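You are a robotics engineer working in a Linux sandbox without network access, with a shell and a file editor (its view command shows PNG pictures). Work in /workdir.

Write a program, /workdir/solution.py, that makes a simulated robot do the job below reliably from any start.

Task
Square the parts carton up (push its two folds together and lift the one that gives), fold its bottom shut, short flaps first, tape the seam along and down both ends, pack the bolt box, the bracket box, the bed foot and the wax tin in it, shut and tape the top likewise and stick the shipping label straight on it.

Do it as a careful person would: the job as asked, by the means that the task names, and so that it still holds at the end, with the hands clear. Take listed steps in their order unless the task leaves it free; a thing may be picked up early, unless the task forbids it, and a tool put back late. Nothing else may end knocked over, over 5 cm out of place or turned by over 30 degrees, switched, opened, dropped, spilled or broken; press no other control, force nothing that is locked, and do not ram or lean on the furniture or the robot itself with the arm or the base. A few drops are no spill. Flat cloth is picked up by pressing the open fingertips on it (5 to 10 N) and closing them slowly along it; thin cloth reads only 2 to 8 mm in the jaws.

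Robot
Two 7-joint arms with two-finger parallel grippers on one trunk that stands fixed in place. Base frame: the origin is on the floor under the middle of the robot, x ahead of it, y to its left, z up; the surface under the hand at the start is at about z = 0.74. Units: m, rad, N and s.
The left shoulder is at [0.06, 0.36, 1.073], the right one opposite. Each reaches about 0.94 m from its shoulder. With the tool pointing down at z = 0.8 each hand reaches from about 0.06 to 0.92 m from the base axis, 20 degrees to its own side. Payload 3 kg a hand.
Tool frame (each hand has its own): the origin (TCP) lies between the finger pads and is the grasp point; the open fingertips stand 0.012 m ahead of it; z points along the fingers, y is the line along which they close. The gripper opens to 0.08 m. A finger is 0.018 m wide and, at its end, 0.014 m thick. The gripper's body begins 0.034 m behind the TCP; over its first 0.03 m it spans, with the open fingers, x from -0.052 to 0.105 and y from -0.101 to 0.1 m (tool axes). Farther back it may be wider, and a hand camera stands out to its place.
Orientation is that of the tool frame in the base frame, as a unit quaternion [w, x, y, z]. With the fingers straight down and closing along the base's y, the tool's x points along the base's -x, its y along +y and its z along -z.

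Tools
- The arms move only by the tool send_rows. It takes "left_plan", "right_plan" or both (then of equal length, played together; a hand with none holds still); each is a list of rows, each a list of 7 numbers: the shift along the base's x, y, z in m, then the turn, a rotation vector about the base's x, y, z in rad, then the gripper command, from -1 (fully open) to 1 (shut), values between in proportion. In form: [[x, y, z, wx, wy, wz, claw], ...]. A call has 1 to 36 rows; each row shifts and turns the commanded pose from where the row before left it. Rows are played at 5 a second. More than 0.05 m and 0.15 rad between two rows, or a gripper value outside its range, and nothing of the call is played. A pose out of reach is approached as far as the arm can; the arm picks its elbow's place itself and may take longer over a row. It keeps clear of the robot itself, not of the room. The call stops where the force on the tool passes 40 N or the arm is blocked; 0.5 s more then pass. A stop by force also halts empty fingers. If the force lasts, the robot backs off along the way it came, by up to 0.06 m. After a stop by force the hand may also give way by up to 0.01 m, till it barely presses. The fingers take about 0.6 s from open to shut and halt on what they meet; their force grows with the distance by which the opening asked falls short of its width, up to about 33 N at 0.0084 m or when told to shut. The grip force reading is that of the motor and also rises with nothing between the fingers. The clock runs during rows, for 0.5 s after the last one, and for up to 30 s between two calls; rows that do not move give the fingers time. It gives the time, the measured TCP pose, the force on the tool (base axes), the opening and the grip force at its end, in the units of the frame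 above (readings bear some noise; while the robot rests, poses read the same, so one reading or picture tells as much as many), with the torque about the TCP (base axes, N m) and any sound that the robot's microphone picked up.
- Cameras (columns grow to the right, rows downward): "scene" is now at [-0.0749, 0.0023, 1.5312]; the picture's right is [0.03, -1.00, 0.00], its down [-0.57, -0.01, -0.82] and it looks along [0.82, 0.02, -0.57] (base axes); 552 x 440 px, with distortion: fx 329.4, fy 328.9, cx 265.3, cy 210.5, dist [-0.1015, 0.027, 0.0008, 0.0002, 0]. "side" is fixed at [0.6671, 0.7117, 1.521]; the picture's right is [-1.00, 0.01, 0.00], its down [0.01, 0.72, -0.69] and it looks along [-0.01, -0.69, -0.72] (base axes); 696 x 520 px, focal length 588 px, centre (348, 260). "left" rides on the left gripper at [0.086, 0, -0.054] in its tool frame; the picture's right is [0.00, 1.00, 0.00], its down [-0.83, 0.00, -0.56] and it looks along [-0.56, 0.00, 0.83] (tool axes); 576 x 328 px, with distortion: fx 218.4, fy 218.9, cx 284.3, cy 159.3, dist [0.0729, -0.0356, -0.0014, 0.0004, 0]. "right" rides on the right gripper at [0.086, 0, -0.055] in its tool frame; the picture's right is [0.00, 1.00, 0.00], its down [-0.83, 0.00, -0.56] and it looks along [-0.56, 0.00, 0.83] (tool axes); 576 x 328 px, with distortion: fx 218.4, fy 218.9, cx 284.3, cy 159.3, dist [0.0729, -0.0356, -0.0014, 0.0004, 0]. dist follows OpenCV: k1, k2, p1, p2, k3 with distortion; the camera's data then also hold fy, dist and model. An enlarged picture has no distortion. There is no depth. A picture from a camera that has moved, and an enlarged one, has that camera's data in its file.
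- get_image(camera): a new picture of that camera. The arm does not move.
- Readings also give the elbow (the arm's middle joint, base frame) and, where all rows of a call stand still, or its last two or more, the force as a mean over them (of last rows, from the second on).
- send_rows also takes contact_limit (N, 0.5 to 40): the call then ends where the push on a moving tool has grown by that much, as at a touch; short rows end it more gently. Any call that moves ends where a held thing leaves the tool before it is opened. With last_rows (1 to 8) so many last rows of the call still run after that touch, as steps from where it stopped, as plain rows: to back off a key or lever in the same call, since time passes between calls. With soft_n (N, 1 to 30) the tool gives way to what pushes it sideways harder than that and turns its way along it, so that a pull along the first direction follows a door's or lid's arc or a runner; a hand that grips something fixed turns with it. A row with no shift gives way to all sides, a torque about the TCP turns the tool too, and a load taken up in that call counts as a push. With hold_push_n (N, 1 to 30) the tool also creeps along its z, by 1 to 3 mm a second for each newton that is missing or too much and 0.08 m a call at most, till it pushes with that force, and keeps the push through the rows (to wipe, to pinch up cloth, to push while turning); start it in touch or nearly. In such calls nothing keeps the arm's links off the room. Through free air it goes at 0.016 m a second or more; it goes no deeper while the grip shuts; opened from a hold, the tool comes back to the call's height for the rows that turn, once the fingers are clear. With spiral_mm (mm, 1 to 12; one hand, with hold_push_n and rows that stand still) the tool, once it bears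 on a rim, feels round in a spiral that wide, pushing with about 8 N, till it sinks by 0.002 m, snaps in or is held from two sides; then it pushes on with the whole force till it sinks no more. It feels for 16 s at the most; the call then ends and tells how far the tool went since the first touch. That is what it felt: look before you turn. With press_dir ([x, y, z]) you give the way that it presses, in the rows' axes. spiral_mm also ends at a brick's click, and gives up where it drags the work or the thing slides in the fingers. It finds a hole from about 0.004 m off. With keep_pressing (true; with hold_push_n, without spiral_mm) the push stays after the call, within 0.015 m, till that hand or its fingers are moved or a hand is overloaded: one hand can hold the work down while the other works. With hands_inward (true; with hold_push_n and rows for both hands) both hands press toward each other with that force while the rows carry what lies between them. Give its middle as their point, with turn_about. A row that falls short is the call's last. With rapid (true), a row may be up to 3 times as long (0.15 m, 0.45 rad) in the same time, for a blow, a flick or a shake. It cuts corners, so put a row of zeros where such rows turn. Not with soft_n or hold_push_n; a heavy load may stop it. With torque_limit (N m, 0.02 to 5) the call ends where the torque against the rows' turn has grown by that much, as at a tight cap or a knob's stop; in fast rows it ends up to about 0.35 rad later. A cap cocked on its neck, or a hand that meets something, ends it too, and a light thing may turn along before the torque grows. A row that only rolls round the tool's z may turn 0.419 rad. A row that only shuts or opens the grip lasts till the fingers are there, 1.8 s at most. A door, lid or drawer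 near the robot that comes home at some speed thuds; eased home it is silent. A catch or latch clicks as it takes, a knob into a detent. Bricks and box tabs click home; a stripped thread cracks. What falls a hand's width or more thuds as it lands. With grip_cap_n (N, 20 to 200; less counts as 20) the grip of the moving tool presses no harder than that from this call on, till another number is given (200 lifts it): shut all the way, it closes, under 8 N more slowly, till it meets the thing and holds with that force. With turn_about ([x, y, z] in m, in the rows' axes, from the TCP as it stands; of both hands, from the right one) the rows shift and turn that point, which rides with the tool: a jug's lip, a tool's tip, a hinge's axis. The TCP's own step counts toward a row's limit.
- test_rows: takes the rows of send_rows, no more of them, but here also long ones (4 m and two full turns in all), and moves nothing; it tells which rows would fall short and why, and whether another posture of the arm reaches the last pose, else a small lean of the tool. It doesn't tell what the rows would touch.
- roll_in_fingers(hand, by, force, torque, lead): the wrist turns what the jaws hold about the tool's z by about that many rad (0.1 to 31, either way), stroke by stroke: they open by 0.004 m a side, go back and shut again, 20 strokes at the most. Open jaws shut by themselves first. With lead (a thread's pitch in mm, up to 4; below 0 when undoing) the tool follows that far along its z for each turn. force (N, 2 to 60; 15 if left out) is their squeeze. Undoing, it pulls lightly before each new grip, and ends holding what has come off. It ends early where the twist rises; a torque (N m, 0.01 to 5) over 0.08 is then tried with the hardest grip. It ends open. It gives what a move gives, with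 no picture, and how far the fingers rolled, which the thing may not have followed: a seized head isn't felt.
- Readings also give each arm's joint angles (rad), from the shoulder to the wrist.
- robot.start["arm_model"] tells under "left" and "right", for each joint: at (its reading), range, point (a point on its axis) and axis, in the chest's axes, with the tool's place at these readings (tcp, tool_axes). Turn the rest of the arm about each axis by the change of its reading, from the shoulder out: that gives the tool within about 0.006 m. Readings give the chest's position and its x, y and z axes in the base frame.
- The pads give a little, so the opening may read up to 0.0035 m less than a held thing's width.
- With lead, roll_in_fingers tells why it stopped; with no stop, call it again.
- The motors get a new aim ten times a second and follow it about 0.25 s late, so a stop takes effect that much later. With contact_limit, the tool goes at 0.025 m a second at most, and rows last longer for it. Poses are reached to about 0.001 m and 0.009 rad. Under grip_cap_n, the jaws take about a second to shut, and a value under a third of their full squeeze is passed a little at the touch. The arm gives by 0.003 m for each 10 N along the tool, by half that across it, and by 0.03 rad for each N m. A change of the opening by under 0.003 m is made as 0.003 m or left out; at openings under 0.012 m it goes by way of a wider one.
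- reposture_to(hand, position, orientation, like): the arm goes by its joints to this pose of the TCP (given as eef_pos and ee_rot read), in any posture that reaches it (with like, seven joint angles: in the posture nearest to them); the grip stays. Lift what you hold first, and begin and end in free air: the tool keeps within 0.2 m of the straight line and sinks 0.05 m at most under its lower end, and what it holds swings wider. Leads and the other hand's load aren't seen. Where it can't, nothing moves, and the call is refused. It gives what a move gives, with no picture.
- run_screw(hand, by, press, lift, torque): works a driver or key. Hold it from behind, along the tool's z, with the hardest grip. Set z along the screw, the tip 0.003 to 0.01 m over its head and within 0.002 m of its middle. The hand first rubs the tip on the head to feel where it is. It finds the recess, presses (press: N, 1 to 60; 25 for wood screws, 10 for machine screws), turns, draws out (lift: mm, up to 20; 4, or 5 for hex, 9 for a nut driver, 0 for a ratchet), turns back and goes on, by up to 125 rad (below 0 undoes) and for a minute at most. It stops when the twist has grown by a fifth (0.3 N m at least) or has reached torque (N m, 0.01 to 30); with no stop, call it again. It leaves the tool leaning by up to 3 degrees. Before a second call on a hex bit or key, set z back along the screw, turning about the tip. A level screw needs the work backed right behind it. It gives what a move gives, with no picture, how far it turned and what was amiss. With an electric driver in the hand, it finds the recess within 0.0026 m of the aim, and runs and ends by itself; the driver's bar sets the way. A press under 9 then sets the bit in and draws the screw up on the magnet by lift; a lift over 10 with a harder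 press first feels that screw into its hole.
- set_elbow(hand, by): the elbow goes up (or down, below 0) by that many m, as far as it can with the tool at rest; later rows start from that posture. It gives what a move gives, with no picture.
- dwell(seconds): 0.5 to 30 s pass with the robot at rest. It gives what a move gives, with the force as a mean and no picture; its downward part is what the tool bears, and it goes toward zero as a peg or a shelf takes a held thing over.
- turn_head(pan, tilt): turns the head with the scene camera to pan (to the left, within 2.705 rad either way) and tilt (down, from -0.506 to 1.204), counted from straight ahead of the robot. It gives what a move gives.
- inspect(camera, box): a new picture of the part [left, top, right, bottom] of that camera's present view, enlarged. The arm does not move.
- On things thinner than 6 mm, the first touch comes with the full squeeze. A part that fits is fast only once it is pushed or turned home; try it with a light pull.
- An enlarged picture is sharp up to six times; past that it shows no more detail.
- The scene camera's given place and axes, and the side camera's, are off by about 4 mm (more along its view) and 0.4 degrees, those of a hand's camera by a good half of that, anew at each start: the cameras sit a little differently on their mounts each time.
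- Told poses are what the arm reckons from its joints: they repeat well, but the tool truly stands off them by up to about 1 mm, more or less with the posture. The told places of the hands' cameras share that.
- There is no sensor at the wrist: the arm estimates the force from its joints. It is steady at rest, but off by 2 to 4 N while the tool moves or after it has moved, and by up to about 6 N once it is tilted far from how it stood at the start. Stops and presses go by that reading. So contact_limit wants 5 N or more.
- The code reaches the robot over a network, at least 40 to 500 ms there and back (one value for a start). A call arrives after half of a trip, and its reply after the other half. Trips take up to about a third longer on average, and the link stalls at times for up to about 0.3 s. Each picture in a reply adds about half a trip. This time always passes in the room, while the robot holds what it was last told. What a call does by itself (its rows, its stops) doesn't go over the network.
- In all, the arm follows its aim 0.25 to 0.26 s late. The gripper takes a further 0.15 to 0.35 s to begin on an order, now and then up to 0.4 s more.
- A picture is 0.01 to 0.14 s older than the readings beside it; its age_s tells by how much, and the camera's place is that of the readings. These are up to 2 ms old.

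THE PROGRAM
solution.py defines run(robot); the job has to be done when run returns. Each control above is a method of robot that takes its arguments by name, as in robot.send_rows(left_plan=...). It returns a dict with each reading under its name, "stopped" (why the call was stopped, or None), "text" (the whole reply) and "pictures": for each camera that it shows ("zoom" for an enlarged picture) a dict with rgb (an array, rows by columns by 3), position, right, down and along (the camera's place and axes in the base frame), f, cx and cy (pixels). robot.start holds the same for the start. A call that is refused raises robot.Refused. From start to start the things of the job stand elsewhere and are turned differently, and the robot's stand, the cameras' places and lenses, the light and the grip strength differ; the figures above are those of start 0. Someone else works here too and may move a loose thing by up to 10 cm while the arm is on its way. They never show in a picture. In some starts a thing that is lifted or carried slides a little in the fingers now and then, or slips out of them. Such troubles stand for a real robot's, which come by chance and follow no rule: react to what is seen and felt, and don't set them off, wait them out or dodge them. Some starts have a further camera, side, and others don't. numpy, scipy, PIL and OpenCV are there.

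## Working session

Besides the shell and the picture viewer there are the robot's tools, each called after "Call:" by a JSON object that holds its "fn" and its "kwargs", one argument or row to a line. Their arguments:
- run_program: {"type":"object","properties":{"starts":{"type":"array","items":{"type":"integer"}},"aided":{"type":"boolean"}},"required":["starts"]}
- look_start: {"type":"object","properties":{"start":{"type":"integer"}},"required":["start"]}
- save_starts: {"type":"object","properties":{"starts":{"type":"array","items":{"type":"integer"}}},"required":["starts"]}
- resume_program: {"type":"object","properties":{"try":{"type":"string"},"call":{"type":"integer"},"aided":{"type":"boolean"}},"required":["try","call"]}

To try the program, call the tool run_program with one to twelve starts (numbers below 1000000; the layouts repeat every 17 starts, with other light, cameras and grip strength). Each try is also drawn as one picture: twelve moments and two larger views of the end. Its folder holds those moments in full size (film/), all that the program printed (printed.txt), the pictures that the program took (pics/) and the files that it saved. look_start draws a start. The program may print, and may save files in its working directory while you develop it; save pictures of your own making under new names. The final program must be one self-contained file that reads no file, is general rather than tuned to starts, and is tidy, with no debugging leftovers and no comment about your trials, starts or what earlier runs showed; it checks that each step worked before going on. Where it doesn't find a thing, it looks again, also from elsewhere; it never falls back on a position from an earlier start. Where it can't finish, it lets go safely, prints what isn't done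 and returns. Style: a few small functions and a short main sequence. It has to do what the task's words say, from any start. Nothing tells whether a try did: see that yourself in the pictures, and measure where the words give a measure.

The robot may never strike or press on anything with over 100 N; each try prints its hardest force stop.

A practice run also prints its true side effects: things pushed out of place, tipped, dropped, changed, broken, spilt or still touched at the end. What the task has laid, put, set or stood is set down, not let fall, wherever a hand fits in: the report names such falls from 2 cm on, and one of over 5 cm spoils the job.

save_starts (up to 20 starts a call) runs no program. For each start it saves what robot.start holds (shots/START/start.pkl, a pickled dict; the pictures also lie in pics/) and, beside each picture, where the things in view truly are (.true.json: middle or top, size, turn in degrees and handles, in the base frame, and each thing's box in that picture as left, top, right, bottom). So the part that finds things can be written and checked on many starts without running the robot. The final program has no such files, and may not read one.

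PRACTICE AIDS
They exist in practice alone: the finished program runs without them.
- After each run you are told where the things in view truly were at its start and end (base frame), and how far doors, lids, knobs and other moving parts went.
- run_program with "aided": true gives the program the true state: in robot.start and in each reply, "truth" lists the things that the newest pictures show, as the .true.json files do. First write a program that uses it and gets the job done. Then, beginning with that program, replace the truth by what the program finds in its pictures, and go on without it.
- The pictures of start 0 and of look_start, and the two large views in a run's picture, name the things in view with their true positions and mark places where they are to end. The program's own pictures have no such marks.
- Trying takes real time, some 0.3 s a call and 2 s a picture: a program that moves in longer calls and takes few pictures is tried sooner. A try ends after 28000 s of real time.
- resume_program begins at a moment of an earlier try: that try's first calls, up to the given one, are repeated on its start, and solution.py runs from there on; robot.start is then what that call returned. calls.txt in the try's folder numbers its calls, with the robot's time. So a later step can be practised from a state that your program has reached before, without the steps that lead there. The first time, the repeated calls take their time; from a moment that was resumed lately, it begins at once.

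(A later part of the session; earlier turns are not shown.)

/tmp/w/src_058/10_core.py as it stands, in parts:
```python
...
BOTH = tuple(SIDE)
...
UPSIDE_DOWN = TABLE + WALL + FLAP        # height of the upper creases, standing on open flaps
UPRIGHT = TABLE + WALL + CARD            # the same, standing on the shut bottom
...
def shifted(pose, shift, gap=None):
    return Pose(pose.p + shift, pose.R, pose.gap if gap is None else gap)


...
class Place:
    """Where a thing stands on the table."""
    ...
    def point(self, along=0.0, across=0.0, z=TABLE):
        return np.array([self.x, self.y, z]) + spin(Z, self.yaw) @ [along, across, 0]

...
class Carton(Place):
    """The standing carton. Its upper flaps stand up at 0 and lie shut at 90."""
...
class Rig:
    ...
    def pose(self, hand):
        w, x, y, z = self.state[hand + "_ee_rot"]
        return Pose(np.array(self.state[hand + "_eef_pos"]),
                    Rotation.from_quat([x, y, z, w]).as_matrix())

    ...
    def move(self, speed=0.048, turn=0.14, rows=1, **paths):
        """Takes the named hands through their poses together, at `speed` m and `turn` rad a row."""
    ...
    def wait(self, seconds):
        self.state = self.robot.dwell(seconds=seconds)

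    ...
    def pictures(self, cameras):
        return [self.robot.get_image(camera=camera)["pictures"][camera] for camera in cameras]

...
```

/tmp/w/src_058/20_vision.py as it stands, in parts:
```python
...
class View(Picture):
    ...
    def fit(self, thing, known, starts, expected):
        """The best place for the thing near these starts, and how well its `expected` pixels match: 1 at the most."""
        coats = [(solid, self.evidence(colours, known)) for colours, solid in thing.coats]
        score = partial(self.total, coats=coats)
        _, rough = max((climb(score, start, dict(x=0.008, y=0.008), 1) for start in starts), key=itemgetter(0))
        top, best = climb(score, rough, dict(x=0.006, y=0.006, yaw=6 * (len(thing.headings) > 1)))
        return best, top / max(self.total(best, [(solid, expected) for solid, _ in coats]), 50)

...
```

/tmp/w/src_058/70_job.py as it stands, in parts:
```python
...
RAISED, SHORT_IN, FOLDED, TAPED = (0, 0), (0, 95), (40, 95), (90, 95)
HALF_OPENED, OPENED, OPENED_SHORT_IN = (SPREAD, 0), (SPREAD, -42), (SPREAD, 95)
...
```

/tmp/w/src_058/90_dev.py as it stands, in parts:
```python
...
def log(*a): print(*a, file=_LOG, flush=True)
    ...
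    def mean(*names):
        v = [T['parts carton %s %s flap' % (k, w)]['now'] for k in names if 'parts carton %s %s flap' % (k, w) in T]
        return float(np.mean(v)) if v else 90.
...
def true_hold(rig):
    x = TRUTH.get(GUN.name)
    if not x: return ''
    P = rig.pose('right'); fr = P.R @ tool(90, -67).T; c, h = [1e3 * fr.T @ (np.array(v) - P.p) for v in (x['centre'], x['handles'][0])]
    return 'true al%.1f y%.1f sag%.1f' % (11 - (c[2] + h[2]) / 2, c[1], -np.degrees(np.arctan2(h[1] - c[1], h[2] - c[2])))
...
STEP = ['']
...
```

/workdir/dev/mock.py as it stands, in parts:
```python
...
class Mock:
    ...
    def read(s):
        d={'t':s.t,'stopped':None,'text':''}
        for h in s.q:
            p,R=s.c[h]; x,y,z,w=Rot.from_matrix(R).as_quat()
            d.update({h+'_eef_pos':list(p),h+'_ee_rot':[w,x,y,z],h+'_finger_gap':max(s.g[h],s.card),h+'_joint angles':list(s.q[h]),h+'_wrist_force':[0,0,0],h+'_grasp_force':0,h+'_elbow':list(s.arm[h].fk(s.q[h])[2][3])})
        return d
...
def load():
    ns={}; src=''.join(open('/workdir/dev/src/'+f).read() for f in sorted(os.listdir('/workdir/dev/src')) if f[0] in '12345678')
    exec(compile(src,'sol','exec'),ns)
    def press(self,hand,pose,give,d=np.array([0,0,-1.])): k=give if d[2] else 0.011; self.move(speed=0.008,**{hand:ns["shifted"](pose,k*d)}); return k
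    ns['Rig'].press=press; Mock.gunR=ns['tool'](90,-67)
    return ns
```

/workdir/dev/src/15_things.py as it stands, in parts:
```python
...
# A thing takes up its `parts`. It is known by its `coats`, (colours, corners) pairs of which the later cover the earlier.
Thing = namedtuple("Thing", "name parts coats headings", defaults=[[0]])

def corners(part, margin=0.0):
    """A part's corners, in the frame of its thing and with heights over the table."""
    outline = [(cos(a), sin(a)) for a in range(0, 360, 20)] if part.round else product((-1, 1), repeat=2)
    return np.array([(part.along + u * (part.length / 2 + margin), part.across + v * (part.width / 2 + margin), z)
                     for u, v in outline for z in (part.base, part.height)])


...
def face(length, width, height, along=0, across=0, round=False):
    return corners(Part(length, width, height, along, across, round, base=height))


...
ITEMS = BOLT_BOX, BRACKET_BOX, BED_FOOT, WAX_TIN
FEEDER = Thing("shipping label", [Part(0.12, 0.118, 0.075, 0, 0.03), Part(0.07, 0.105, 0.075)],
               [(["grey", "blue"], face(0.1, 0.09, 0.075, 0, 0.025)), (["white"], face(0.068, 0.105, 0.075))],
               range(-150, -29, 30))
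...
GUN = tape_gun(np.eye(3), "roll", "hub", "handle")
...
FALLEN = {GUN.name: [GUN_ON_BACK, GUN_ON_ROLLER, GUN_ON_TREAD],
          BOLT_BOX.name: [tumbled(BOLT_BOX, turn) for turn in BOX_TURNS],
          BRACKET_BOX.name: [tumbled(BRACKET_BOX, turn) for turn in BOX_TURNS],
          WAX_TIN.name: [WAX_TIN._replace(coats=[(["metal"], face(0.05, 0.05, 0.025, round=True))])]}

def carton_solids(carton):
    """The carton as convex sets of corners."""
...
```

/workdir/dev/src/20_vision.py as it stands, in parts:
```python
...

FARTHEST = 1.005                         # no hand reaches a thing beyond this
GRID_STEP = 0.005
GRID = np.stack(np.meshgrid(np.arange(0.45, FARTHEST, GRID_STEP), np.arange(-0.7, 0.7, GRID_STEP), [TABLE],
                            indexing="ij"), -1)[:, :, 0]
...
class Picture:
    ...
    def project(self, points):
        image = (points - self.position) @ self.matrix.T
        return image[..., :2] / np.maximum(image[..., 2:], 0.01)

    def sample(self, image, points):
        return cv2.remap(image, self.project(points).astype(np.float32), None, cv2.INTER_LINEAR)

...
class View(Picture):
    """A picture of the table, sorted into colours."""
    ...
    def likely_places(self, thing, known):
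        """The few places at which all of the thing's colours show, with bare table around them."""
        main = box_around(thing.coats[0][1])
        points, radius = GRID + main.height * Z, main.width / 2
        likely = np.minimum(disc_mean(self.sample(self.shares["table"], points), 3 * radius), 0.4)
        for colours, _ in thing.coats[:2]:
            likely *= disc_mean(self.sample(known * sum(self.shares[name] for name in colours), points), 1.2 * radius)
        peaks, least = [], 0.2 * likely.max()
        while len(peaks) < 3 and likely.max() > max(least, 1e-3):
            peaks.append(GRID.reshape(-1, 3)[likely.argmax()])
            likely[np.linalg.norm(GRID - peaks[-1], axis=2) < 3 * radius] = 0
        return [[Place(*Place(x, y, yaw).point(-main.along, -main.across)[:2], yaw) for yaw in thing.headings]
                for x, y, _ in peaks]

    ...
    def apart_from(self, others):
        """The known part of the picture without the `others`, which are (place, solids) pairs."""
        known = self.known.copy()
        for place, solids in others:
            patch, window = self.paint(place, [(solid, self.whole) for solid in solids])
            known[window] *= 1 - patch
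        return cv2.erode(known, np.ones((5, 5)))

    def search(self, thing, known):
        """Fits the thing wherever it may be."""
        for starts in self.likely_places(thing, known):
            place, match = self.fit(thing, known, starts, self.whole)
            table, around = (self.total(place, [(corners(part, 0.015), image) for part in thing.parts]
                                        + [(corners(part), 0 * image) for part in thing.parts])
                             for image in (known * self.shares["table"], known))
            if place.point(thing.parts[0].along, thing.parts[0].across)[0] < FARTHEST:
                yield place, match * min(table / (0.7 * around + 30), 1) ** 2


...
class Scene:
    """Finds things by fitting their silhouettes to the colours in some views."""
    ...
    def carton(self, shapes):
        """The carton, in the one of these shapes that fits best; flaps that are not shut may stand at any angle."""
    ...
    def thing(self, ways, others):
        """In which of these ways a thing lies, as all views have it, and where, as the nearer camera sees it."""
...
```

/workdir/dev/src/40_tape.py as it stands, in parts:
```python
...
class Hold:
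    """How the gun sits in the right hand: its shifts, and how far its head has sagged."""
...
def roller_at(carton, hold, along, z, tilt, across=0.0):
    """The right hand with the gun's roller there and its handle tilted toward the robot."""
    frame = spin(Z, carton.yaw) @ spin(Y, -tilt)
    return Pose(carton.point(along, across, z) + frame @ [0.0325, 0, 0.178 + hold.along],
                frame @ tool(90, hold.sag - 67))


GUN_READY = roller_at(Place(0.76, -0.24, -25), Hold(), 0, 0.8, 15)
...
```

```bash
cd /workdir/runs; grep -A28 'L41 tape' 058_start38/log.txt | sed 's/  */ /g' | cut -c1-170; echo; grep -B14 -A12 'STOP put_gun' 058_start36/log.txt | sed 's/  */ /g' | cut -c1-170; echo; grep -A24 'L1[5-9] tape\*' 058_start30/log.txt | sed 's/  */ /g' | cut -c1-170 | head -30
```

```text
636.5 #287 L41 tape* x0.660 y0.045 ya-45 UP lo90 sh93 sk-3
 hold al1.3 ac-0.7 up-4.1 sag0.0 true al-1.9 y-0.4 sag-0.1 gap 21.9
.642.8 #288 lift_gun r F-1,0,-6 e-1,-1,-0 g21.9
644.4 #290 L42 tape* x0.660 y0.045 ya-45 UP lo90 sh93 sk-3 | red tape gun 0.769,-0.246,0.951 y-24 t90
 hold al0.9 ac-0.7 up-4.1 sag0.2 true al-1.2 y-0.3 sag-0.0 gap 21.9
.649.0 #292 lay_tape r F3,1,6 e1,-1,6 g23.5
.650.5 #293 lay_tape/pr r F1,2,5 e1,-1,5 g22.9
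.651.3 #294 lay_tape/pr r F2,2,6 e1,-0,5 g22.8
.652.2 #295 lay_tape/pr r F2,1,6 e2,-1,6 g22.6
.653.0 #296 lay_tape/pr r F4,1,6 e2,-1,5 g22.6
.653.9 #297 lay_tape/pr r F1,2,6 e1,-1,5 g22.5
.654.7 #298 lay_tape/pr r F2,1,7 e2,-1,5 g22.5
.655.6 #299 lay_tape/pr r F1,1,6 e2,-2,5 g22.5
.656.4 #300 lay_tape/pr r F1,1,6 e2,-2,5 g22.5
 felt wall 9.7
.661.5 #302 lay_tape r F-1,-1,-7 e0,-1,-0 g21.9
.665.8 #304 lay_tape r F-1,1,-6 e-1,-1,0 g21.9
.669.9 #306 lay_tape r F-1,0,-6 e1,-1,-0 g21.9
.672.3 #308 lay_tape/pr r F-2,1,-6 e0,-1,-0 g21.9
.673.2 #309 lay_tape/pr r F-2,0,-7 e1,-0,-0 g21.9
.674.0 #310 lay_tape/pr r F-2,0,-6 e0,0,-1 g21.9
.674.9 #311 lay_tape/pr r F-1,1,-7 e1,-0,0 g21.9
.675.7 #312 lay_tape/pr r F-2,2,-7 e0,-0,-0 g21.9
.677.6 #313 lay_tape r F-2,-2,-6 e0,-1,0 g21.9
! STOP lay_tape 914 call 314 stopped in row 19 (left hand): the held thing left the tool; the commanded pose is now the measured one
.684.1 #315 back_off/gr l F-1,-1,0 e0,0,-0 g69.6
.688.0 #317 put_gun_back r F-1,0,-7 e-0,-0,-1 g21.9
.701.5 #321 put_gun_back/gr r F0,-1,-3 e1,-2,2 g59.9
! SNAG Snag stopped in row 19 (left hand): the held thing left the tool; the commanded pose is now the measured one

.617.3 #296 lay_tape r F0,1,-6 e1,1,-2 g21.9
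.620.2 #299 lay_tape/pr r F2,1,8 e-0,0,5 g21.9
.622.2 #300 lay_tape r F1,0,10 e-1,-0,5 g21.9
.630.1 #303 lay_tape/pr l F-7,3,24 e-1,-1,7 g50.4
.630.9 #304 lay_tape/pr l F-8,4,34 e-1,-1,11 g50.4
.642.9 #307 lay_tape r F1,2,-6 e-2,1,-1 g21.9
.645.4 #310 lay_tape/pr r F-1,1,-5 e-2,1,-1 g21.9
.646.1 #311 lay_tape/pr r F-1,2,-6 e-2,0,-1 g21.9
.646.9 #312 lay_tape/pr r F-3,3,-5 e-4,1,-0 g21.9
 felt wall 1.6
.649.0 #313 lay_tape r F-3,3,-4 e-3,1,-1 g21.9
.651.8 #314 lay_tape r F-9,10,2 e-8,5,4 g22.2
.652.9 #315 lay_tape r F0,0,-5 e-2,-0,-0 g21.9
.655.6 #316 back_off/gr l F-2,1,3 e1,-1,12 g69.9
! STOP put_gun_back 933 call 320 stopped in row 11 (right hand): the force on the tool passed its limit at 45 N (the readings are from after the stop); the commanded pose
! SNAG Snag stopped in row 11 (right hand): the force on the tool passed its limit at 45 N (the readings are from after the stop); the commanded pose is now the measured 
.666.5 #321 back_off/gr l F-3,1,1 e-0,-0,-1 g80.1
.671.1 #324 back_off/gr r F-2,0,-2 e-0,0,0 g42.0
684.4 #330 L40 tape x0.658 y0.047 ya-47 UP lo90 sh93 sk-2 | bolt box 0.674,0.065,0.759 y-137 t0 | bracket box 0.677,0.069,0.792 y-137 t0 | bed foot 0.624,0.017,0.761 y-22
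 saw UP lo88 sh159 e-1,1,0.2
! FALLEN red tape gun 3 x0.717 y-0.159 ya145
701.2 #335 L41 tape x0.658 y0.064 ya-47 UP lo90 sh93 sk-2 | bolt box 0.674,0.083,0.759 y-137 t0 | bracket box 0.677,0.087,0.792 y-136 t0 | bed foot 0.624,0.034,0.761 y-22
 saw UP lo72 sh163 e2,-1,0.1
! FALLEN red tape gun 3 x0.729 y-0.078 ya-166
719.9 #340 L42 tape x0.640 y0.112 ya-57 UP lo90 sh93 sk-2 | bolt box 0.658,0.127,0.759 y-147 t0 | bracket box 0.662,0.131,0.792 y-146 t0 | bed foot 0.601,0.088,0.761 y-31
 saw UP lo72 sh127 e1,-5,1.0
! FALLEN red tape gun 3 x0.708 y-0.014 ya-161
```

```bash
cd /workdir/dev; cat > t12.py <<'E'
FIRST = LAST = 0
def prepare(job):
    rig = job.rig; STEP[0] = 'slid'
    def look():
        rig.wait(0.6); rig.pictures(['right', 'left', 'scene']); log(true_hold(rig), TRUTH.get(GUN.name), rig.pose('right').p)
    look()
    rig.move(right=shifted(rig.aim['right'], 0.08 * Z), speed=0.02); look()
    rig.move(right=shifted(GUN_READY, 0.07 * Z), speed=0.02, turn=0.1); look()
    rig.move(right=roller_at(Place(0.66, 0.045, -45), Hold(along=0.06), 0.03, UPRIGHT + 0.06, 15, -0.08), speed=0.02, turn=0.1); look()
E
./mk t12.py
```

```text
(no output)
```

Call:
{"fn": "resume_program", "kwargs": {
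  "try": "058_start38",
  "call": 292,
  "aided": true
}}

```text
start 38: the program ran to its end; ended at 666 s after 19 calls; force stops 0; side effects: pk carton back top is still touched; pk carton front top is still touched; pk gun is still touched; picture: runs/059_start38/film.png
truly, at the start (base frame, m): parts carton middle [0.7, 0.094, 0.742], turned -93.0 degrees; bolt box middle [0.626, 0.283, 0.756], turned -10.0 degrees; parts carton inside top [0.656, 0.096, 0.818], turned -93.0 degrees; bracket box middle [0.864, -0.425, 0.757], turned 6.0 degrees; bed foot middle [0.877, 0.049, 0.758], turned 10.0 degrees; wax tin middle [0.737, -0.444, 0.752], turned -89.0 degrees; shipping label middle [0.834, 0.309, 0.815], turned -112.0 degrees; parts carton back bottom flap middle [0.604, -0.051, 0.751], turned to 0.0 degrees (shut 90.0, open 0.0); parts carton back wall middle [0.693, -0.056, 0.751], turned to 178.0 degrees (shut 90.0, open 0.0); red tape gun middle [0.764, -0.271, 0.769], turned 10.0 degrees; parts carton back top flap middle [0.782, -0.06, 0.751], turned to 0.0 degrees (shut 90.0, open 0.0); parts carton front bottom flap middle [0.612, 0.099, 0.742], turned to 0.0 degrees (shut 90.0, open 0.0); parts carton left bottom flap middle [0.617, 0.133, 0.748], turned to 0.0 degrees (shut 90.0, open 0.0)
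truly, at the end (base frame, m): parts carton middle [0.608, -0.012, 0.792], turned 135.0 degrees; bolt box middle [0.677, 0.07, 0.759], turned -135.0 degrees; parts carton inside top [0.662, 0.042, 0.748], turned 135.0 degrees; bracket box middle [0.679, 0.071, 0.792], turned 46.0 degrees; bed foot middle [0.628, 0.017, 0.761], turned -124.0 degrees; wax tin middle [0.625, 0.014, 0.792], turned -89.0 degrees; shipping label middle [0.834, 0.309, 0.815], turned -112.0 degrees; parts carton right top flap middle [0.608, 0.098, 0.835], turned to 96.5 degrees (shut 90.0, open 0.0); parts carton right wall middle [0.581, 0.124, 0.792], turned to 87.4 degrees (shut 90.0, open 0.0); parts carton back top flap middle [0.685, 0.074, 0.843], turned to 90.4 degrees (shut 90.0, open 0.0); parts carton front top flap middle [0.635, 0.015, 0.843], turned to 90.3 degrees (shut 90.0, open 0.0); red tape gun middle [0.596, -0.073, 1.063], turned -109.0 degrees; parts carton back wall middle [0.712, 0.101, 0.792], turned to 92.6 degrees (shut 90.0, open 0.0); parts carton back bottom flap middle [0.685, 0.074, 0.742], turned to 90.0 degrees (shut 90.0, open 0.0); parts carton front bottom flap middle [0.635, 0.015, 0.742], turned to 90.0 degrees (shut 90.0, open 0.0); parts carton left top flap middle [0.711, -0.009, 0.839], turned to 90.7 degrees (shut 90.0, open 0.0)
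truly, parts that move: parts carton back bottom flap turns from 90 (shut) to 0 (open) degrees: 0 at the start, -2.2 to 90.5 on the way, 90 at the end; parts carton back wall turns from 90 (shut) to 0 (open) degrees: 178 at the start, 45 to 178 on the way, 92.6 at the end; parts carton back top flap turns from 90 (shut) to 0 (open) degrees: 0 at the start, -115 to 90.4 on the way, 90.4 at the end; parts carton front bottom flap turns from 90 (shut) to 0 (open) degrees: 0 at the start, -1.4 to 90.4 on the way, 90 at the end; parts carton left bottom flap turns from 90 (shut) to 0 (open) degrees: 0 at the start, 0 to 156.9 on the way, 89.7 at the end; parts carton left wall turns from 90 (shut) to 0 (open) degrees: 2 at the start, 2 to 135.1 on the way, 87.4 at the end; parts carton left top flap turns from 90 (shut) to 0 (open) degrees: 0 at the start, -77.1 to 156.2 on the way, 90.7 at the end; parts carton front top flap turns from 90 (shut) to 0 (open) degrees: 0 at the start, -112.9 to 90.3 on the way, 90.3 at the end
```

```bash
cd /workdir/dev; ./lg 1 xxx; cat pv.py; python3 pv.py 2 059_start38:1:right 059_start38:2:right 059_start38:3:right 059_start38:4:right 059_start38:2:left 058_start38:42:right
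```

```text
14:01:57
== 059_start38
650.3 #4 L01 slid* x0.660 y0.045 ya-45 UP lo90 sh93 sk-3
true al53.7 y-47.6 sag-30.2 {'name': 'red tape gun', 'centre': [0.799, -0.17, 0.823], 'size': [0.307, 0.125, 0.058], 'yaw': 169.0, 'tilt': 71, 'foot_top_z': [0.69, 0.956], 'handles': [[0.874, -0.178, 0.882]]} [0.875 -0.1
.652.4 #5 prepare r F-2,2,-6 e-1,1,-6 g21.9
653.7 #9 L02 slid* x0.660 y0.045 ya-45 UP lo90 sh93 sk-3 | red tape gun 0.803,-0.174,0.890 y171 t71
true al53.7 y-47.1 sag-30.1 {'name': 'red tape gun', 'centre': [0.803, -0.174, 0.89], 'size': [0.307, 0.125, 0.058], 'yaw': 171.0, 'tilt': 71, 'foot_top_z': [0.747, 1.033], 'handles': [[0.872, -0.177, 0.956]]} [0.873 -0.
.657.8 #10 prepare r F0,1,-7 e-2,0,-5 g21.9
659.1 #14 L03 slid* x0.660 y0.045 ya-45 UP lo90 sh93 sk-3 | red tape gun 0.761,-0.293,0.970 y-89 t61
true al53.9 y-46.6 sag-29.7 {'name': 'red tape gun', 'centre': [0.761, -0.293, 0.97], 'size': [0.307, 0.125, 0.058], 'yaw': -89.0, 'tilt': 61, 'foot_top_z': [0.811, 1.129], 'handles': [[0.745, -0.234, 1.043]]} [0.744 -0.
.663.7 #15 prepare r F0,0,-7 e-3,-0,-4 g21.9
665.0 #19 L04 slid* x0.660 y0.045 ya-45 UP lo90 sh94 sk-3 | red tape gun 0.596,-0.073,1.063 y-109 t62
true al53.7 y-46.0 sag-29.1 {'name': 'red tape gun', 'centre': [0.596, -0.073, 1.063], 'size': [0.307, 0.125, 0.058], 'yaw': -109.0, 'tilt': 62, 'foot_top_z': [0.904, 1.223], 'handles': [[0.6, -0.012, 1.137]]} [0.6 -0.01
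DONE t=665
import sys,pickle,cv2,numpy as np,glob
# pv.py cols  run:Lnn:cam ...
cols=int(sys.argv[1]); T=[]
for a in sys.argv[2:]:
    r,l,cams=a.split(':'); f=sorted(glob.glob(f'/workdir/runs/{r}/L{int(l):02d}_*.pkl'))[0]; P=pickle.load(open(f,'rb'))[0]
    for c in cams:
        im=cv2.resize(P[{'l':'left','r':'right','s':'scene'}[c]]['rgb'][:,:,::-1],(576,328)).copy(); cv2.putText(im,a[:-len(cams)]+c,(3,12),0,0.45,(0,255,255)); T.append(im)
T+=[np.zeros_like(T[0])]*(-len(T)%cols)
cv2.imwrite('/tmp/m.png',np.vstack([np.hstack(T[i:i+cols]) for i in range(0,len(T),cols)]))Traceback (most recent call last):
  File "/workdir/dev/pv.py", line 7, in <module>
    im=cv2.resize(P[{'l':'left','r':'right','s':'scene'}[c]]['rgb'][:,:,::-1],(576,328)).copy(); cv2.putText(im,a[:-len(cams)]+c,(3,12),0,0.45,(0,255,255)); T.append(im)
                    ~~~~~~~~~~~~~~~~~~~~~~~~~~~~~~~~~~~~^^^
KeyError: 'i'
```

View /tmp/m.png

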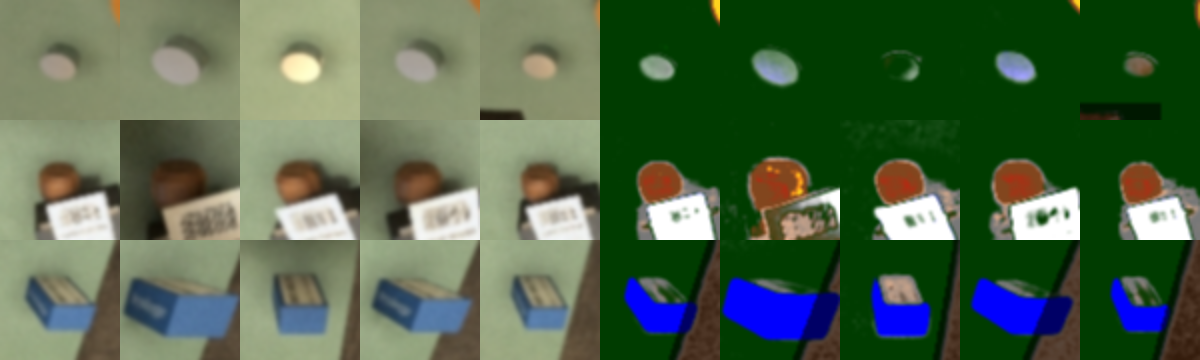

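```bash
cd /workdir/dev; python3 pv.py 2 059_start38:1:r 059_start38:2:r 059_start38:3:r 059_start38:4:r 059_start38:2:l 058_start38:42:r
```

```text
(no output)
```

View /tmp/m.png

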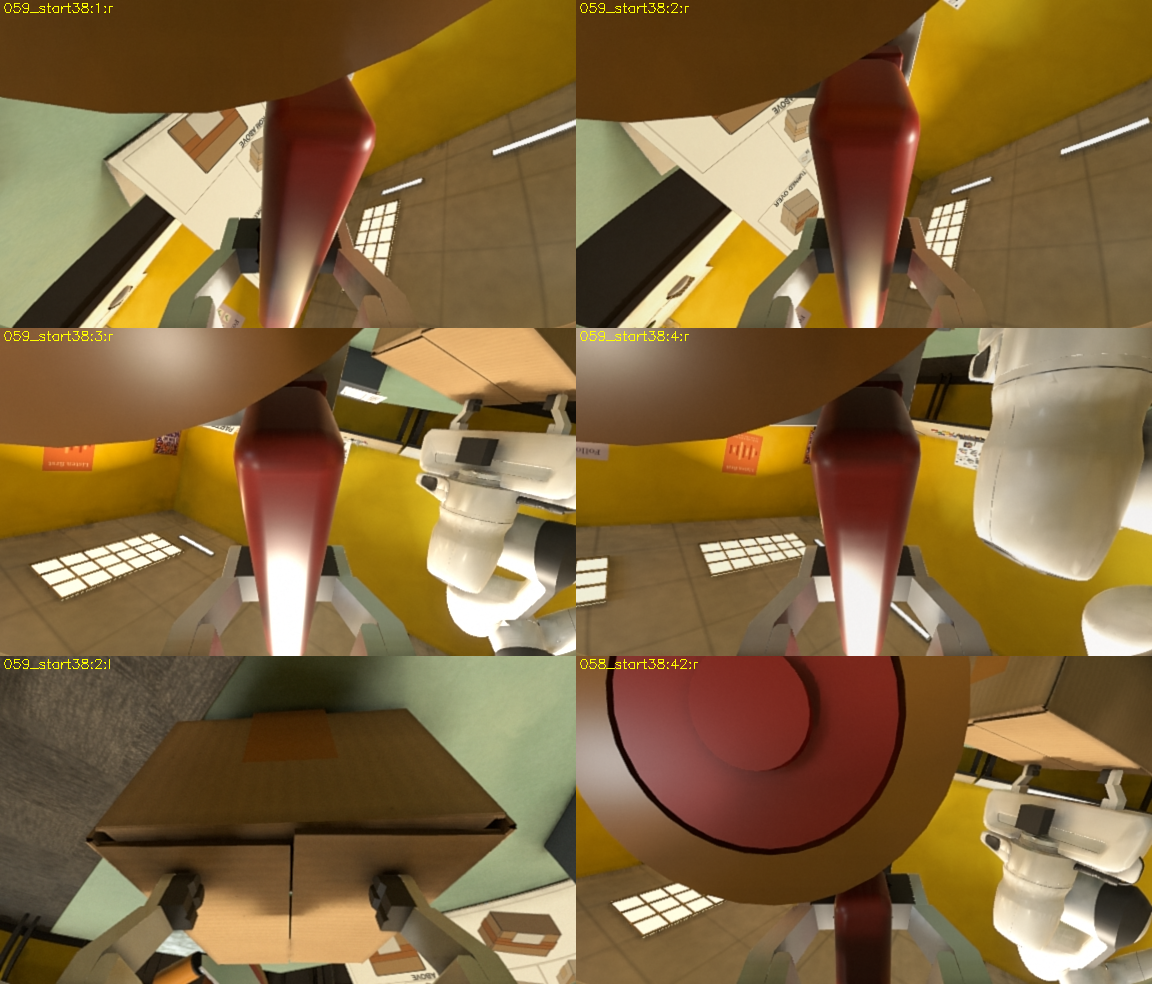

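```bash
cd /workdir/dev; sed 's/  */ /g' ../runs/058_start30/log.txt | tail -32 | cut -c1-200; ls ../runs/058_start30 | tr '\n' ' '
```

```text
 saw DN lo52 sh103 e-2,5,-0.2
 saw DN lo90 sh95 e-3,3,-0.8
 tape_along -1 -3 -3 -4 -32 0 0 -5 0 -5
.195.1 #80 hold_shut l F1,-2,10 e0,-0,5 g79.0
.196.4 #81 hold_shut/pr l F0,1,17 e1,0,7 g77.8
.197.5 #82 hold_shut/pr l F-2,3,26 e1,0,11 g77.8
203.9 #85 L12 tape* x0.658 y0.045 ya-48 DN lo90 sh95 sk-2
 near red tape gun moved -1,-2,0 e1.0,-1.8,0.5
.209.8 #87 grip_handle/gr r F-2,0,0 e0,-0,-1 g22.1
211.7 #89 L13 tape* x0.658 y0.045 ya-48 DN lo90 sh95 sk-2
 hold al0.9 ac-1.9 up2.0 sag0.0 true al-0.1 y-0.8 sag0.0 gap 22.1
.218.6 #90 lift_gun r F-4,0,-6 e0,-2,-1 g21.8
220.5 #92 L14 tape* x0.658 y0.045 ya-48 DN lo90 sh95 sk-2 | red tape gun 0.770,-0.247,0.950 y-25 t90
 hold al0.9 ac-1.9 up2.0 sag-0.2 true al-0.3 y-1.4 sag-0.5 gap 21.8
.224.4 #93 lay_tape r F-4,-1,-5 e1,-2,-0 g21.8
.226.1 #94 lay_tape/pr r F0,-2,-5 e1,-4,-1 g21.8
.227.2 #95 lay_tape/pr r F0,-4,-5 e1,-4,-1 g21.8
 felt wall -6.1
.229.7 #96 lay_tape r F-1,-4,-6 e1,-4,-1 g21.8
.232.4 #97 lay_tape r F-4,-2,-7 e-0,-1,-1 g21.8
! STOP lay_tape 909 call 99 stopped in row 7 (right hand): the held thing left the tool; the commanded pose is now the measured one
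.238.5 #100 back_off/gr l F0,0,2 e1,-1,11 g79.4
.240.4 #101 back_off l F0,-1,-1 e1,0,10 g79.4
! SNAG Snag stopped in row 7 (right hand): the held thing left the tool; the commanded pose is now the measured one
.242.1 #102 back_off/gr l F-1,-1,-1 e1,-0,10 g79.4
.244.0 #103 back_off l F0,-1,-1 e1,-1,10 g79.4
.247.1 #104 back_off/gr r F-4,0,-3 e-1,0,0 g19.8
.252.9 #106 home/tr l F1,-1,-1 e1,-1,11 g79.4
260.7 #110 L15 tape x0.658 y0.045 ya-48 DN lo90 sh95 sk-2
 saw DN lo90 sh155 e-2,2,-0.8
! FALLEN red tape gun 0 x1.014 y-0.266 ya123
! EXC Failed('no hand gets at the fallen tape gun') [('complete', 1640), ('complete', 1486), ('logged', 1638), ('tape', 1406), ('restore_gun', 1388), ('drag_gun', 1128), ('nudge', 1112)]
L01_lay_out.pkl L02_lay_out.pkl L03_lay_out.pkl L04_gather.pkl L05_gather.pkl L06_square.pkl L07_square.pkl L08_square.pkl L09_stand.pkl L10_shut.pkl L11_shut.pkl L12_tape.pkl L13_tape.pkl L14_tape.pkl L15_tape.pkl calls.txt film film.png log.txt pics printed.txt solution.py 
```

```bash
cd /workdir/dev; python3 - <<'E'
import cv2,pickle,numpy as np,glob
f=cv2.imread('/workdir/runs/058_start30/film.png'); print(f.shape)
P=pickle.load(open('/workdir/runs/058_start30/L15_tape.pkl','rb'))[0]
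top=np.hstack([P[c]['rgb'][:,:,::-1] for c in ('left','right')])
h=f.shape[0]; b=f[int(h*0.56):]; b=cv2.resize(b,(1152,int(b.shape[0]*1152/b.shape[1])))
cv2.imwrite('/tmp/m.png',np.vstack([top,b]))
E
```

```text
(1000, 1280, 3)
```

View /tmp/m.png

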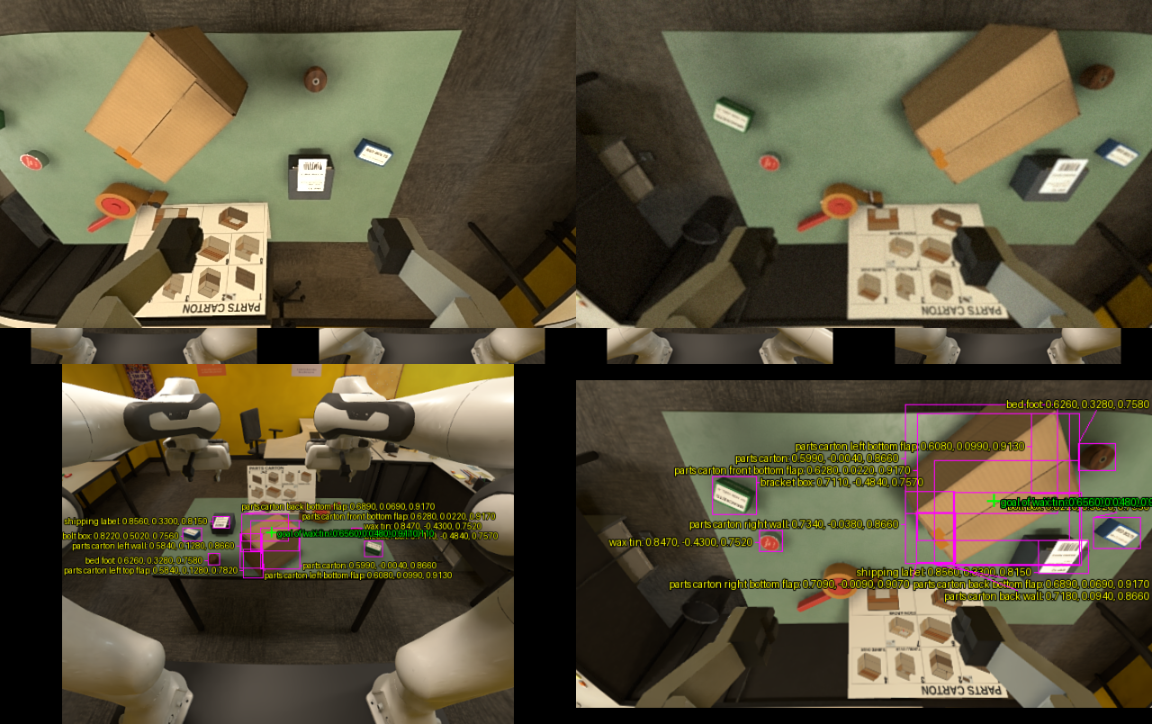

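```bash
cd /tmp/w; cat f3.py; cat f4.py; nproc; cat /workdir/dev/t10.py /workdir/dev/t11.py
```

```text
# all ways on all saved two-camera looks: wrong ways, false finds, misses
import sys,glob,pickle,numpy as np,cv2,time,re
from multiprocessing import Pool
exec(''.join(open(f).read() for f in sorted(glob.glob('/workdir/dev/src/[1-8]*.py'))))
cv2.setNumThreads(1)
def stages(step,tr):
    if step in('lay_out','gather'): return [FLAT]
    if step.startswith('pack'): return [Carton(0,0,0,UPRIGHT,*OPENED)]
    up=tr['parts carton']['centre'][2]<0.83 if 'parts carton' in tr else True
    return [Carton(0,0,0,UPRIGHT if up else UPSIDE_DOWN,*s) for s in (FOLDED,TAPED)]
def one(f):
    P,tr,hands,step=pickle.load(open(f,'rb'))
    if 'left' not in P or 'right' not in P or hands['left'][0][2]<1.1: return ''
    sc=Scene([P['left'],P['right']]); c=sc.carton(stages(step,tr))
    if not c: return f[14:]+' no carton\n'
    others=[(c,carton_solids(c))]; o=''
    for th in GUN,FEEDER,*ITEMS:
        ways=[th,*FALLEN.get(th.name,[])]; r=sc.thing(ways,others); x=tr.get(th.name)
        if r: others.append((r[1],[corners(p) for p in r[0].parts]))
        k=r and [w is r[0] for w in ways].index(True)
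        inside=x is None or np.hypot(x['centre'][0]-c.x,x['centre'][1]-c.y)<0.08
        if th is FEEDER: continue
        if th is GUN:
            if not r or k or (x and x['tilt']>10): o+=' gun:%s true %s'%(r and (k,round(r[1].x,2),round(r[1].y,2),round(r[1].yaw)),x and (x['tilt'],x['yaw']))
        elif step=='tape' and inside: pass
        elif r and (inside or k or np.hypot(x['centre'][0]-r[1].x,x['centre'][1]-r[1].y)>0.015): o+=' %s:way%d at %.2f,%.2f true %s'%(th.name,k,r[1].x,r[1].y,x and (x['centre'],x['tilt']))
        elif not r and not inside: o+=' %s:missed %s'%(th.name,x['centre'][:2])
    return o and f[14:]+o+'\n'
fs=sorted(f for g in sys.argv[1:] for f in glob.glob('/workdir/runs/'+g+'.pkl') if re.search('_(lay_out|gather|pack|tape)',f))
with Pool() as p: r=p.map(one,fs,1)
print(len(fs),'looks'); print(''.join(r))
import sys,glob,pickle,numpy as np,cv2,time
exec(''.join(open(f).read() for f in sorted(glob.glob('/workdir/dev/src/[1-8]*.py'))))
pics=[]
for f in sorted(glob.glob('/workdir/runs/057*/L*.pkl')):
    P,tr,hands,step=pickle.load(open(f,'rb')); pics+=[P['left'],P['right']]; t=time.time()
    sc=Scene(pics); c=sc.carton([Carton(0,0,0,UPSIDE_DOWN,*FOLDED)]); others=[(c,carton_solids(c))]; o=''
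    for th in GUN,FEEDER,*ITEMS:
        ways=[th,*FALLEN.get(th.name,[])]; r=sc.thing(ways,others); x=tr.get(th.name)
        if r: others.append((r[1],[corners(p) for p in r[0].parts]))
        if th in ITEMS: o+=' | %s %s'%(th.name,r and 'way%d e%.0f y%.0f'%([w is r[0] for w in ways].index(True),1e3*np.hypot(x['centre'][0]-r[1].x,x['centre'][1]-r[1].y),r[1].yaw))
    print(len(pics),o,'%.1fs'%(time.time()-t))
print([(k,tr[k]['yaw'],tr[k]['size']) for k in('bolt box','bracket box')])
2
FIRST = LAST = 0
DROPS = [6, 3, 7]
class Dropped(Exception): pass
def restored(job):
    job.see_carton(FOLDED, TAPED); job.survey([GUN]); x = TRUTH.get(GUN.name); log('   GUN', x and (x['centre'], x['yaw'], x['tilt']))
    if job.lies[GUN.name] is GUN and job.places[GUN.name].near(job.gun_rest, 0.035, 20, 360): return True
    restore_gun(job)
def finish(job):
    rig = job.rig
    for k in DROPS:
        carton = job.see_carton(FOLDED); job.survey([GUN]); reach_gun(rig, job.places[GUN.name]); gun = job.confirm('right', GUN); job.gun_rest = job.gun_rest or gun
        hold = grip_gun(rig, gun); log('DROP', k)
        try:
            rig.move(right=swing_up(gun, hold)[:min(k, 6) + 1], speed=0.02, turn=0.1)
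            if k > 6:
                see_hold(rig, hold, along=0.003, sag=2); rig.lower_elbow('right', carton.rim + 0.2); a = rig.aim['right']; b = roller_at(carton, hold, 0.154, carton.rim - 0.058, -50); s = min(k - 6, 1) * (0.5 if k == 7 else 1)
                rig.move(right=Pose(a.p + s * (b.p - a.p), Rotation.from_rotvec(s * Rotation.from_matrix(b.R @ a.R.T).as_rotvec()).as_matrix() @ a.R), speed=0.02, turn=0.1)
            rig.grip('right', 0.04); rig.move(right=shifted(rig.aim['right'], -0.04 * rig.aim['right'].R[:, 2]))
        except Snag as e: log('!', e)
        rig.back_off(); complete(job, restored)
FIRST = LAST = 0
def finish(job):
    rig = job.rig; job.see_carton(FOLDED); job.survey(ITEMS)
    for item, hand, yaw, goal, pitch in (WAX_TIN, 'right', 0, (0.78, -0.47), -110), (BED_FOOT, 'left', 0, (0.68, 0.28), -65), (BRACKET_BOX, 'right', 53, (0.72, -0.52), -110), (BOLT_BOX, 'left', 101 - 180, (0.72, 0.5), -110):
        try:
            p = job.places[item.name]; pick = on_item(item, p.point(), yaw, -30 if item is not WAX_TIN else -20)
            rig.travel(1.0, **{hand: shifted(pick, 0.04 * Z, OPEN)}); rig.move(speed=0.02, **{hand: pick}); rig.grip(hand, SHUT); rig.move(**{hand: shifted(pick, 0.12 * Z)})
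            rig.move(**{hand: [Pose(np.array([*goal, 0.88]), tool(0, -30)), Pose(np.array([*goal, 0.87]), tool(0, pitch))]}); rig.grip(hand, OPEN); rig.move(**{hand: Pose(np.array([*goal, 1.0]), tool(0, -30))})
        except Snag: rig.back_off([hand])
        rig.home([hand])
    for _ in job.scenes(): pass
```

```bash
cd /tmp/w; cat > f5.py <<'E'
import sys,glob,pickle,numpy as np,cv2,time,re
from multiprocessing import Pool
exec(''.join(open(f).read() for f in sorted(glob.glob('/workdir/dev/src/[1-8]*.py'))))
cv2.setNumThreads(1)
M=FALLEN['wax tin'][0]
def one(f):
    P,tr,hands,step=pickle.load(open(f,'rb'))
    if 'left' not in P or 'right' not in P or hands['left'][0][2]<1.1: return ''
    sc=Scene([P['left'],P['right']]); c=sc.carton([Carton(0,0,0,UPSIDE_DOWN,*FOLDED)] if '057' in f else [Carton(0,0,0,UPRIGHT,*OPENED)])
    if not c: return ''
    others=[(c,carton_solids(c))]
    for th in GUN,FEEDER,*ITEMS[:3]:
        x=tr.get(th.name)
        if x: others.append((Place(*x['centre'][:2],x['yaw']),[corners(p) for p in th.parts]))
    o=''
    for v in sc.views:
        k=v.apart_from(others)
        for p,m in v.search(M,k):
            if m>0.25: o+=' %.2f@%.2f,%.2f'%(m,p.x,p.y)
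        o+=' |'
    x=tr.get('wax tin')
    return f[14:]+o+' true %s\n'%(x and x['centre'][:2]) if len(o)>4 else ''
fs=sorted(glob.glob('/workdir/runs/057*/L*.pkl')+glob.glob('/workdir/runs/05[28]*/L*packwax.pkl'))
with Pool() as p: r=p.map(one,fs,1)
print(len(fs),'looks'); print(''.join(r))
E
python3 f5.py
```

```text
47 looks
052_start25/L31_packwax.pkl 0.53@1.00,0.13 | | true [0.635, 0.008]
052_start28/L35_packwax.pkl 0.34@0.95,-0.05 0.27@0.95,-0.06 | 0.33@0.97,-0.04 0.26@0.97,-0.24 0.30@0.97,-0.18 | true [0.632, -0.541]
052_start28/L36_packwax.pkl 0.50@0.96,-0.01 | 0.51@0.97,-0.03 0.31@0.97,-0.18 0.30@0.97,-0.24 | true [0.632, -0.541]
052_start28/L38_packwax.pkl 0.31@0.96,-0.05 | 0.42@0.98,-0.03 | true [0.625, 0.011]
052_start33/L31_packwax.pkl 0.45@0.98,-0.25 0.28@1.00,-0.08 | 0.40@0.98,-0.26 | true [0.622, 0.01]
057_start17/L01_.pkl 0.47@0.97,-0.26 | 0.38@0.98,-0.26 | true [0.922, -0.47]
057_start17/L02_.pkl 0.45@0.98,-0.26 0.28@1.00,-0.10 | 0.39@0.98,-0.26 0.26@1.00,-0.10 | true [0.922, -0.47]
057_start17/L03_.pkl 0.35@1.00,-0.11 0.46@1.00,-0.06 | | true [0.922, -0.47]
057_start17/L04_.pkl 0.38@0.98,-0.27 | 0.46@0.97,-0.26 | true [0.922, -0.47]
057_start17/L05_.pkl 0.58@0.97,-0.26 | 0.46@0.97,-0.26 0.76@0.92,-0.47 | true [0.922, -0.47]
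058_start34/L30_packwax.pkl 0.45@0.96,-0.26 0.27@0.99,-0.11 | 0.46@0.97,-0.27 | true [0.87, -0.496]
058_start34/L32_packwax.pkl 0.43@0.96,-0.26 | 0.32@0.98,-0.27 | true [0.625, 0.01]
```

```bash
cd /tmp/w; cat > f6.py <<'E'
import sys,glob,pickle,numpy as np,cv2,time,re
exec(''.join(open(f).read() for f in sorted(glob.glob('/workdir/dev/src/[1-8]*.py'))))
M=FALLEN['wax tin'][0]
for f in sorted(glob.glob('/workdir/runs/057*/L*.pkl')):
    P,tr,hands,step=pickle.load(open(f,'rb')); x=tr['wax tin']
    for h in BOTH:
        v=View(P[h]); p=Place(*x['centre'][:2]); pts=(p.point()+face(0.035,0.035,0.025,round=True))[None]
        q,m=v.fit(M,v.known,[p],v.whole)
        print(f[-9:],h,'col',np.median(v.sample(v.colour,pts)[0],0).round(2),'known %.1f metal %.2f fit %.2f'%(v.sample(np.float32(v.known),pts).mean(),v.sample(v.shares['metal'],pts).mean(),m),'px',v.project(p.point()).round(), [('%.2f,%.2f'%(s[0].x,s[0].y)) for s in v.likely_places(M,v.known)])
E
python3 f6.py
```

```text
/L01_.pkl left col [0.07 0.19 0.13] known 1.0 metal 0.70 fit 0.27 px [ 49. 178.] ['0.89,0.37', '0.97,-0.26', '0.80,0.35']
/L01_.pkl right col [0.12 0.15 0.09] known 1.0 metal 1.00 fit 0.61 px [191. 178.] ['0.88,0.43', '0.97,-0.26', '0.81,0.41']
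/L02_.pkl left col [0. 0. 0.] known 0.0 metal 0.00 fit 0.00 px [-23. 151.] ['0.81,0.35', '0.88,0.32', '0.98,-0.26']
/L02_.pkl right col [0.09 0.21 0.07] known 1.0 metal 0.99 fit 0.52 px [162. 151.] ['0.90,0.38', '0.98,-0.26', '0.98,-0.18']
/L03_.pkl left col [0. 0. 0.] known 0.0 metal 0.00 fit 0.00 px [-32. 185.] ['0.89,0.36', '0.92,0.29', '0.80,0.35']
/L03_.pkl right col [0.08 0.02 0.3 ] known 1.0 metal 0.64 fit 0.05 px [238. 184.] ['0.97,-0.27', '0.91,0.39', '0.98,-0.18']
/L04_.pkl left col [0.06 0.2  0.22] known 1.0 metal 0.55 fit 0.33 px [ 42. 155.] ['0.88,0.38', '0.81,0.36', '0.98,-0.26']
/L04_.pkl right col [0.08 0.22 0.07] known 1.0 metal 0.93 fit 0.45 px [153. 155.] ['0.87,0.42', '0.97,-0.26', '0.80,0.40']
/L05_.pkl left col [0.07 0.17 0.04] known 1.0 metal 0.74 fit 0.08 px [ 43. 196.] ['0.90,0.37', '0.97,-0.26', '0.89,0.30']
/L05_.pkl right col [0.18 0.05 0.11] known 1.0 metal 1.00 fit 0.76 px [210. 195.] ['0.89,0.43', '0.97,-0.26', '0.82,0.42']
```

```bash
cd /workdir/dev; python3 - <<'E'
import re
p='src/15_things.py'; s=open(p).read()
s=s.replace('''Thing = namedtuple("Thing", "name parts coats headings", defaults=[[0]])''','''# It is looked for at its `headings`, and no farther ahead than `farthest`.
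Thing = namedtuple("Thing", "name parts coats headings farthest", defaults=[[0], 1.005])''')
s=s.replace('''face(0.05, 0.05, 0.025, round=True))])]}''','''face(0.05, 0.05, 0.025, round=True))], farthest=0.935)]}''')
open(p,'w').write(s)
p='src/20_vision.py'; s=open(p).read()
s=s.replace('''FARTHEST = 1.005                         # no hand reaches a thing beyond this
''','').replace('np.arange(0.45, FARTHEST, GRID_STEP)','np.arange(0.45, 1.005, GRID_STEP)')
s=s.replace('''3 * radius), 0.4)
''','''3 * radius), 0.4)
        likely *= GRID[..., 0] < thing.farthest
''').replace('[0] < FARTHEST:','[0] < thing.farthest:')
open(p,'w').write(s)
E
cd /tmp/w; python3 f5.py
```

```text
47 looks
057_start17/L01_.pkl 0.27@0.92,-0.47 | 0.64@0.92,-0.47 | true [0.922, -0.47]
057_start17/L02_.pkl | 0.51@0.92,-0.47 | true [0.922, -0.47]
057_start17/L04_.pkl 0.34@0.92,-0.47 | 0.46@0.92,-0.47 | true [0.922, -0.47]
057_start17/L05_.pkl | 0.76@0.92,-0.47 | true [0.922, -0.47]
```

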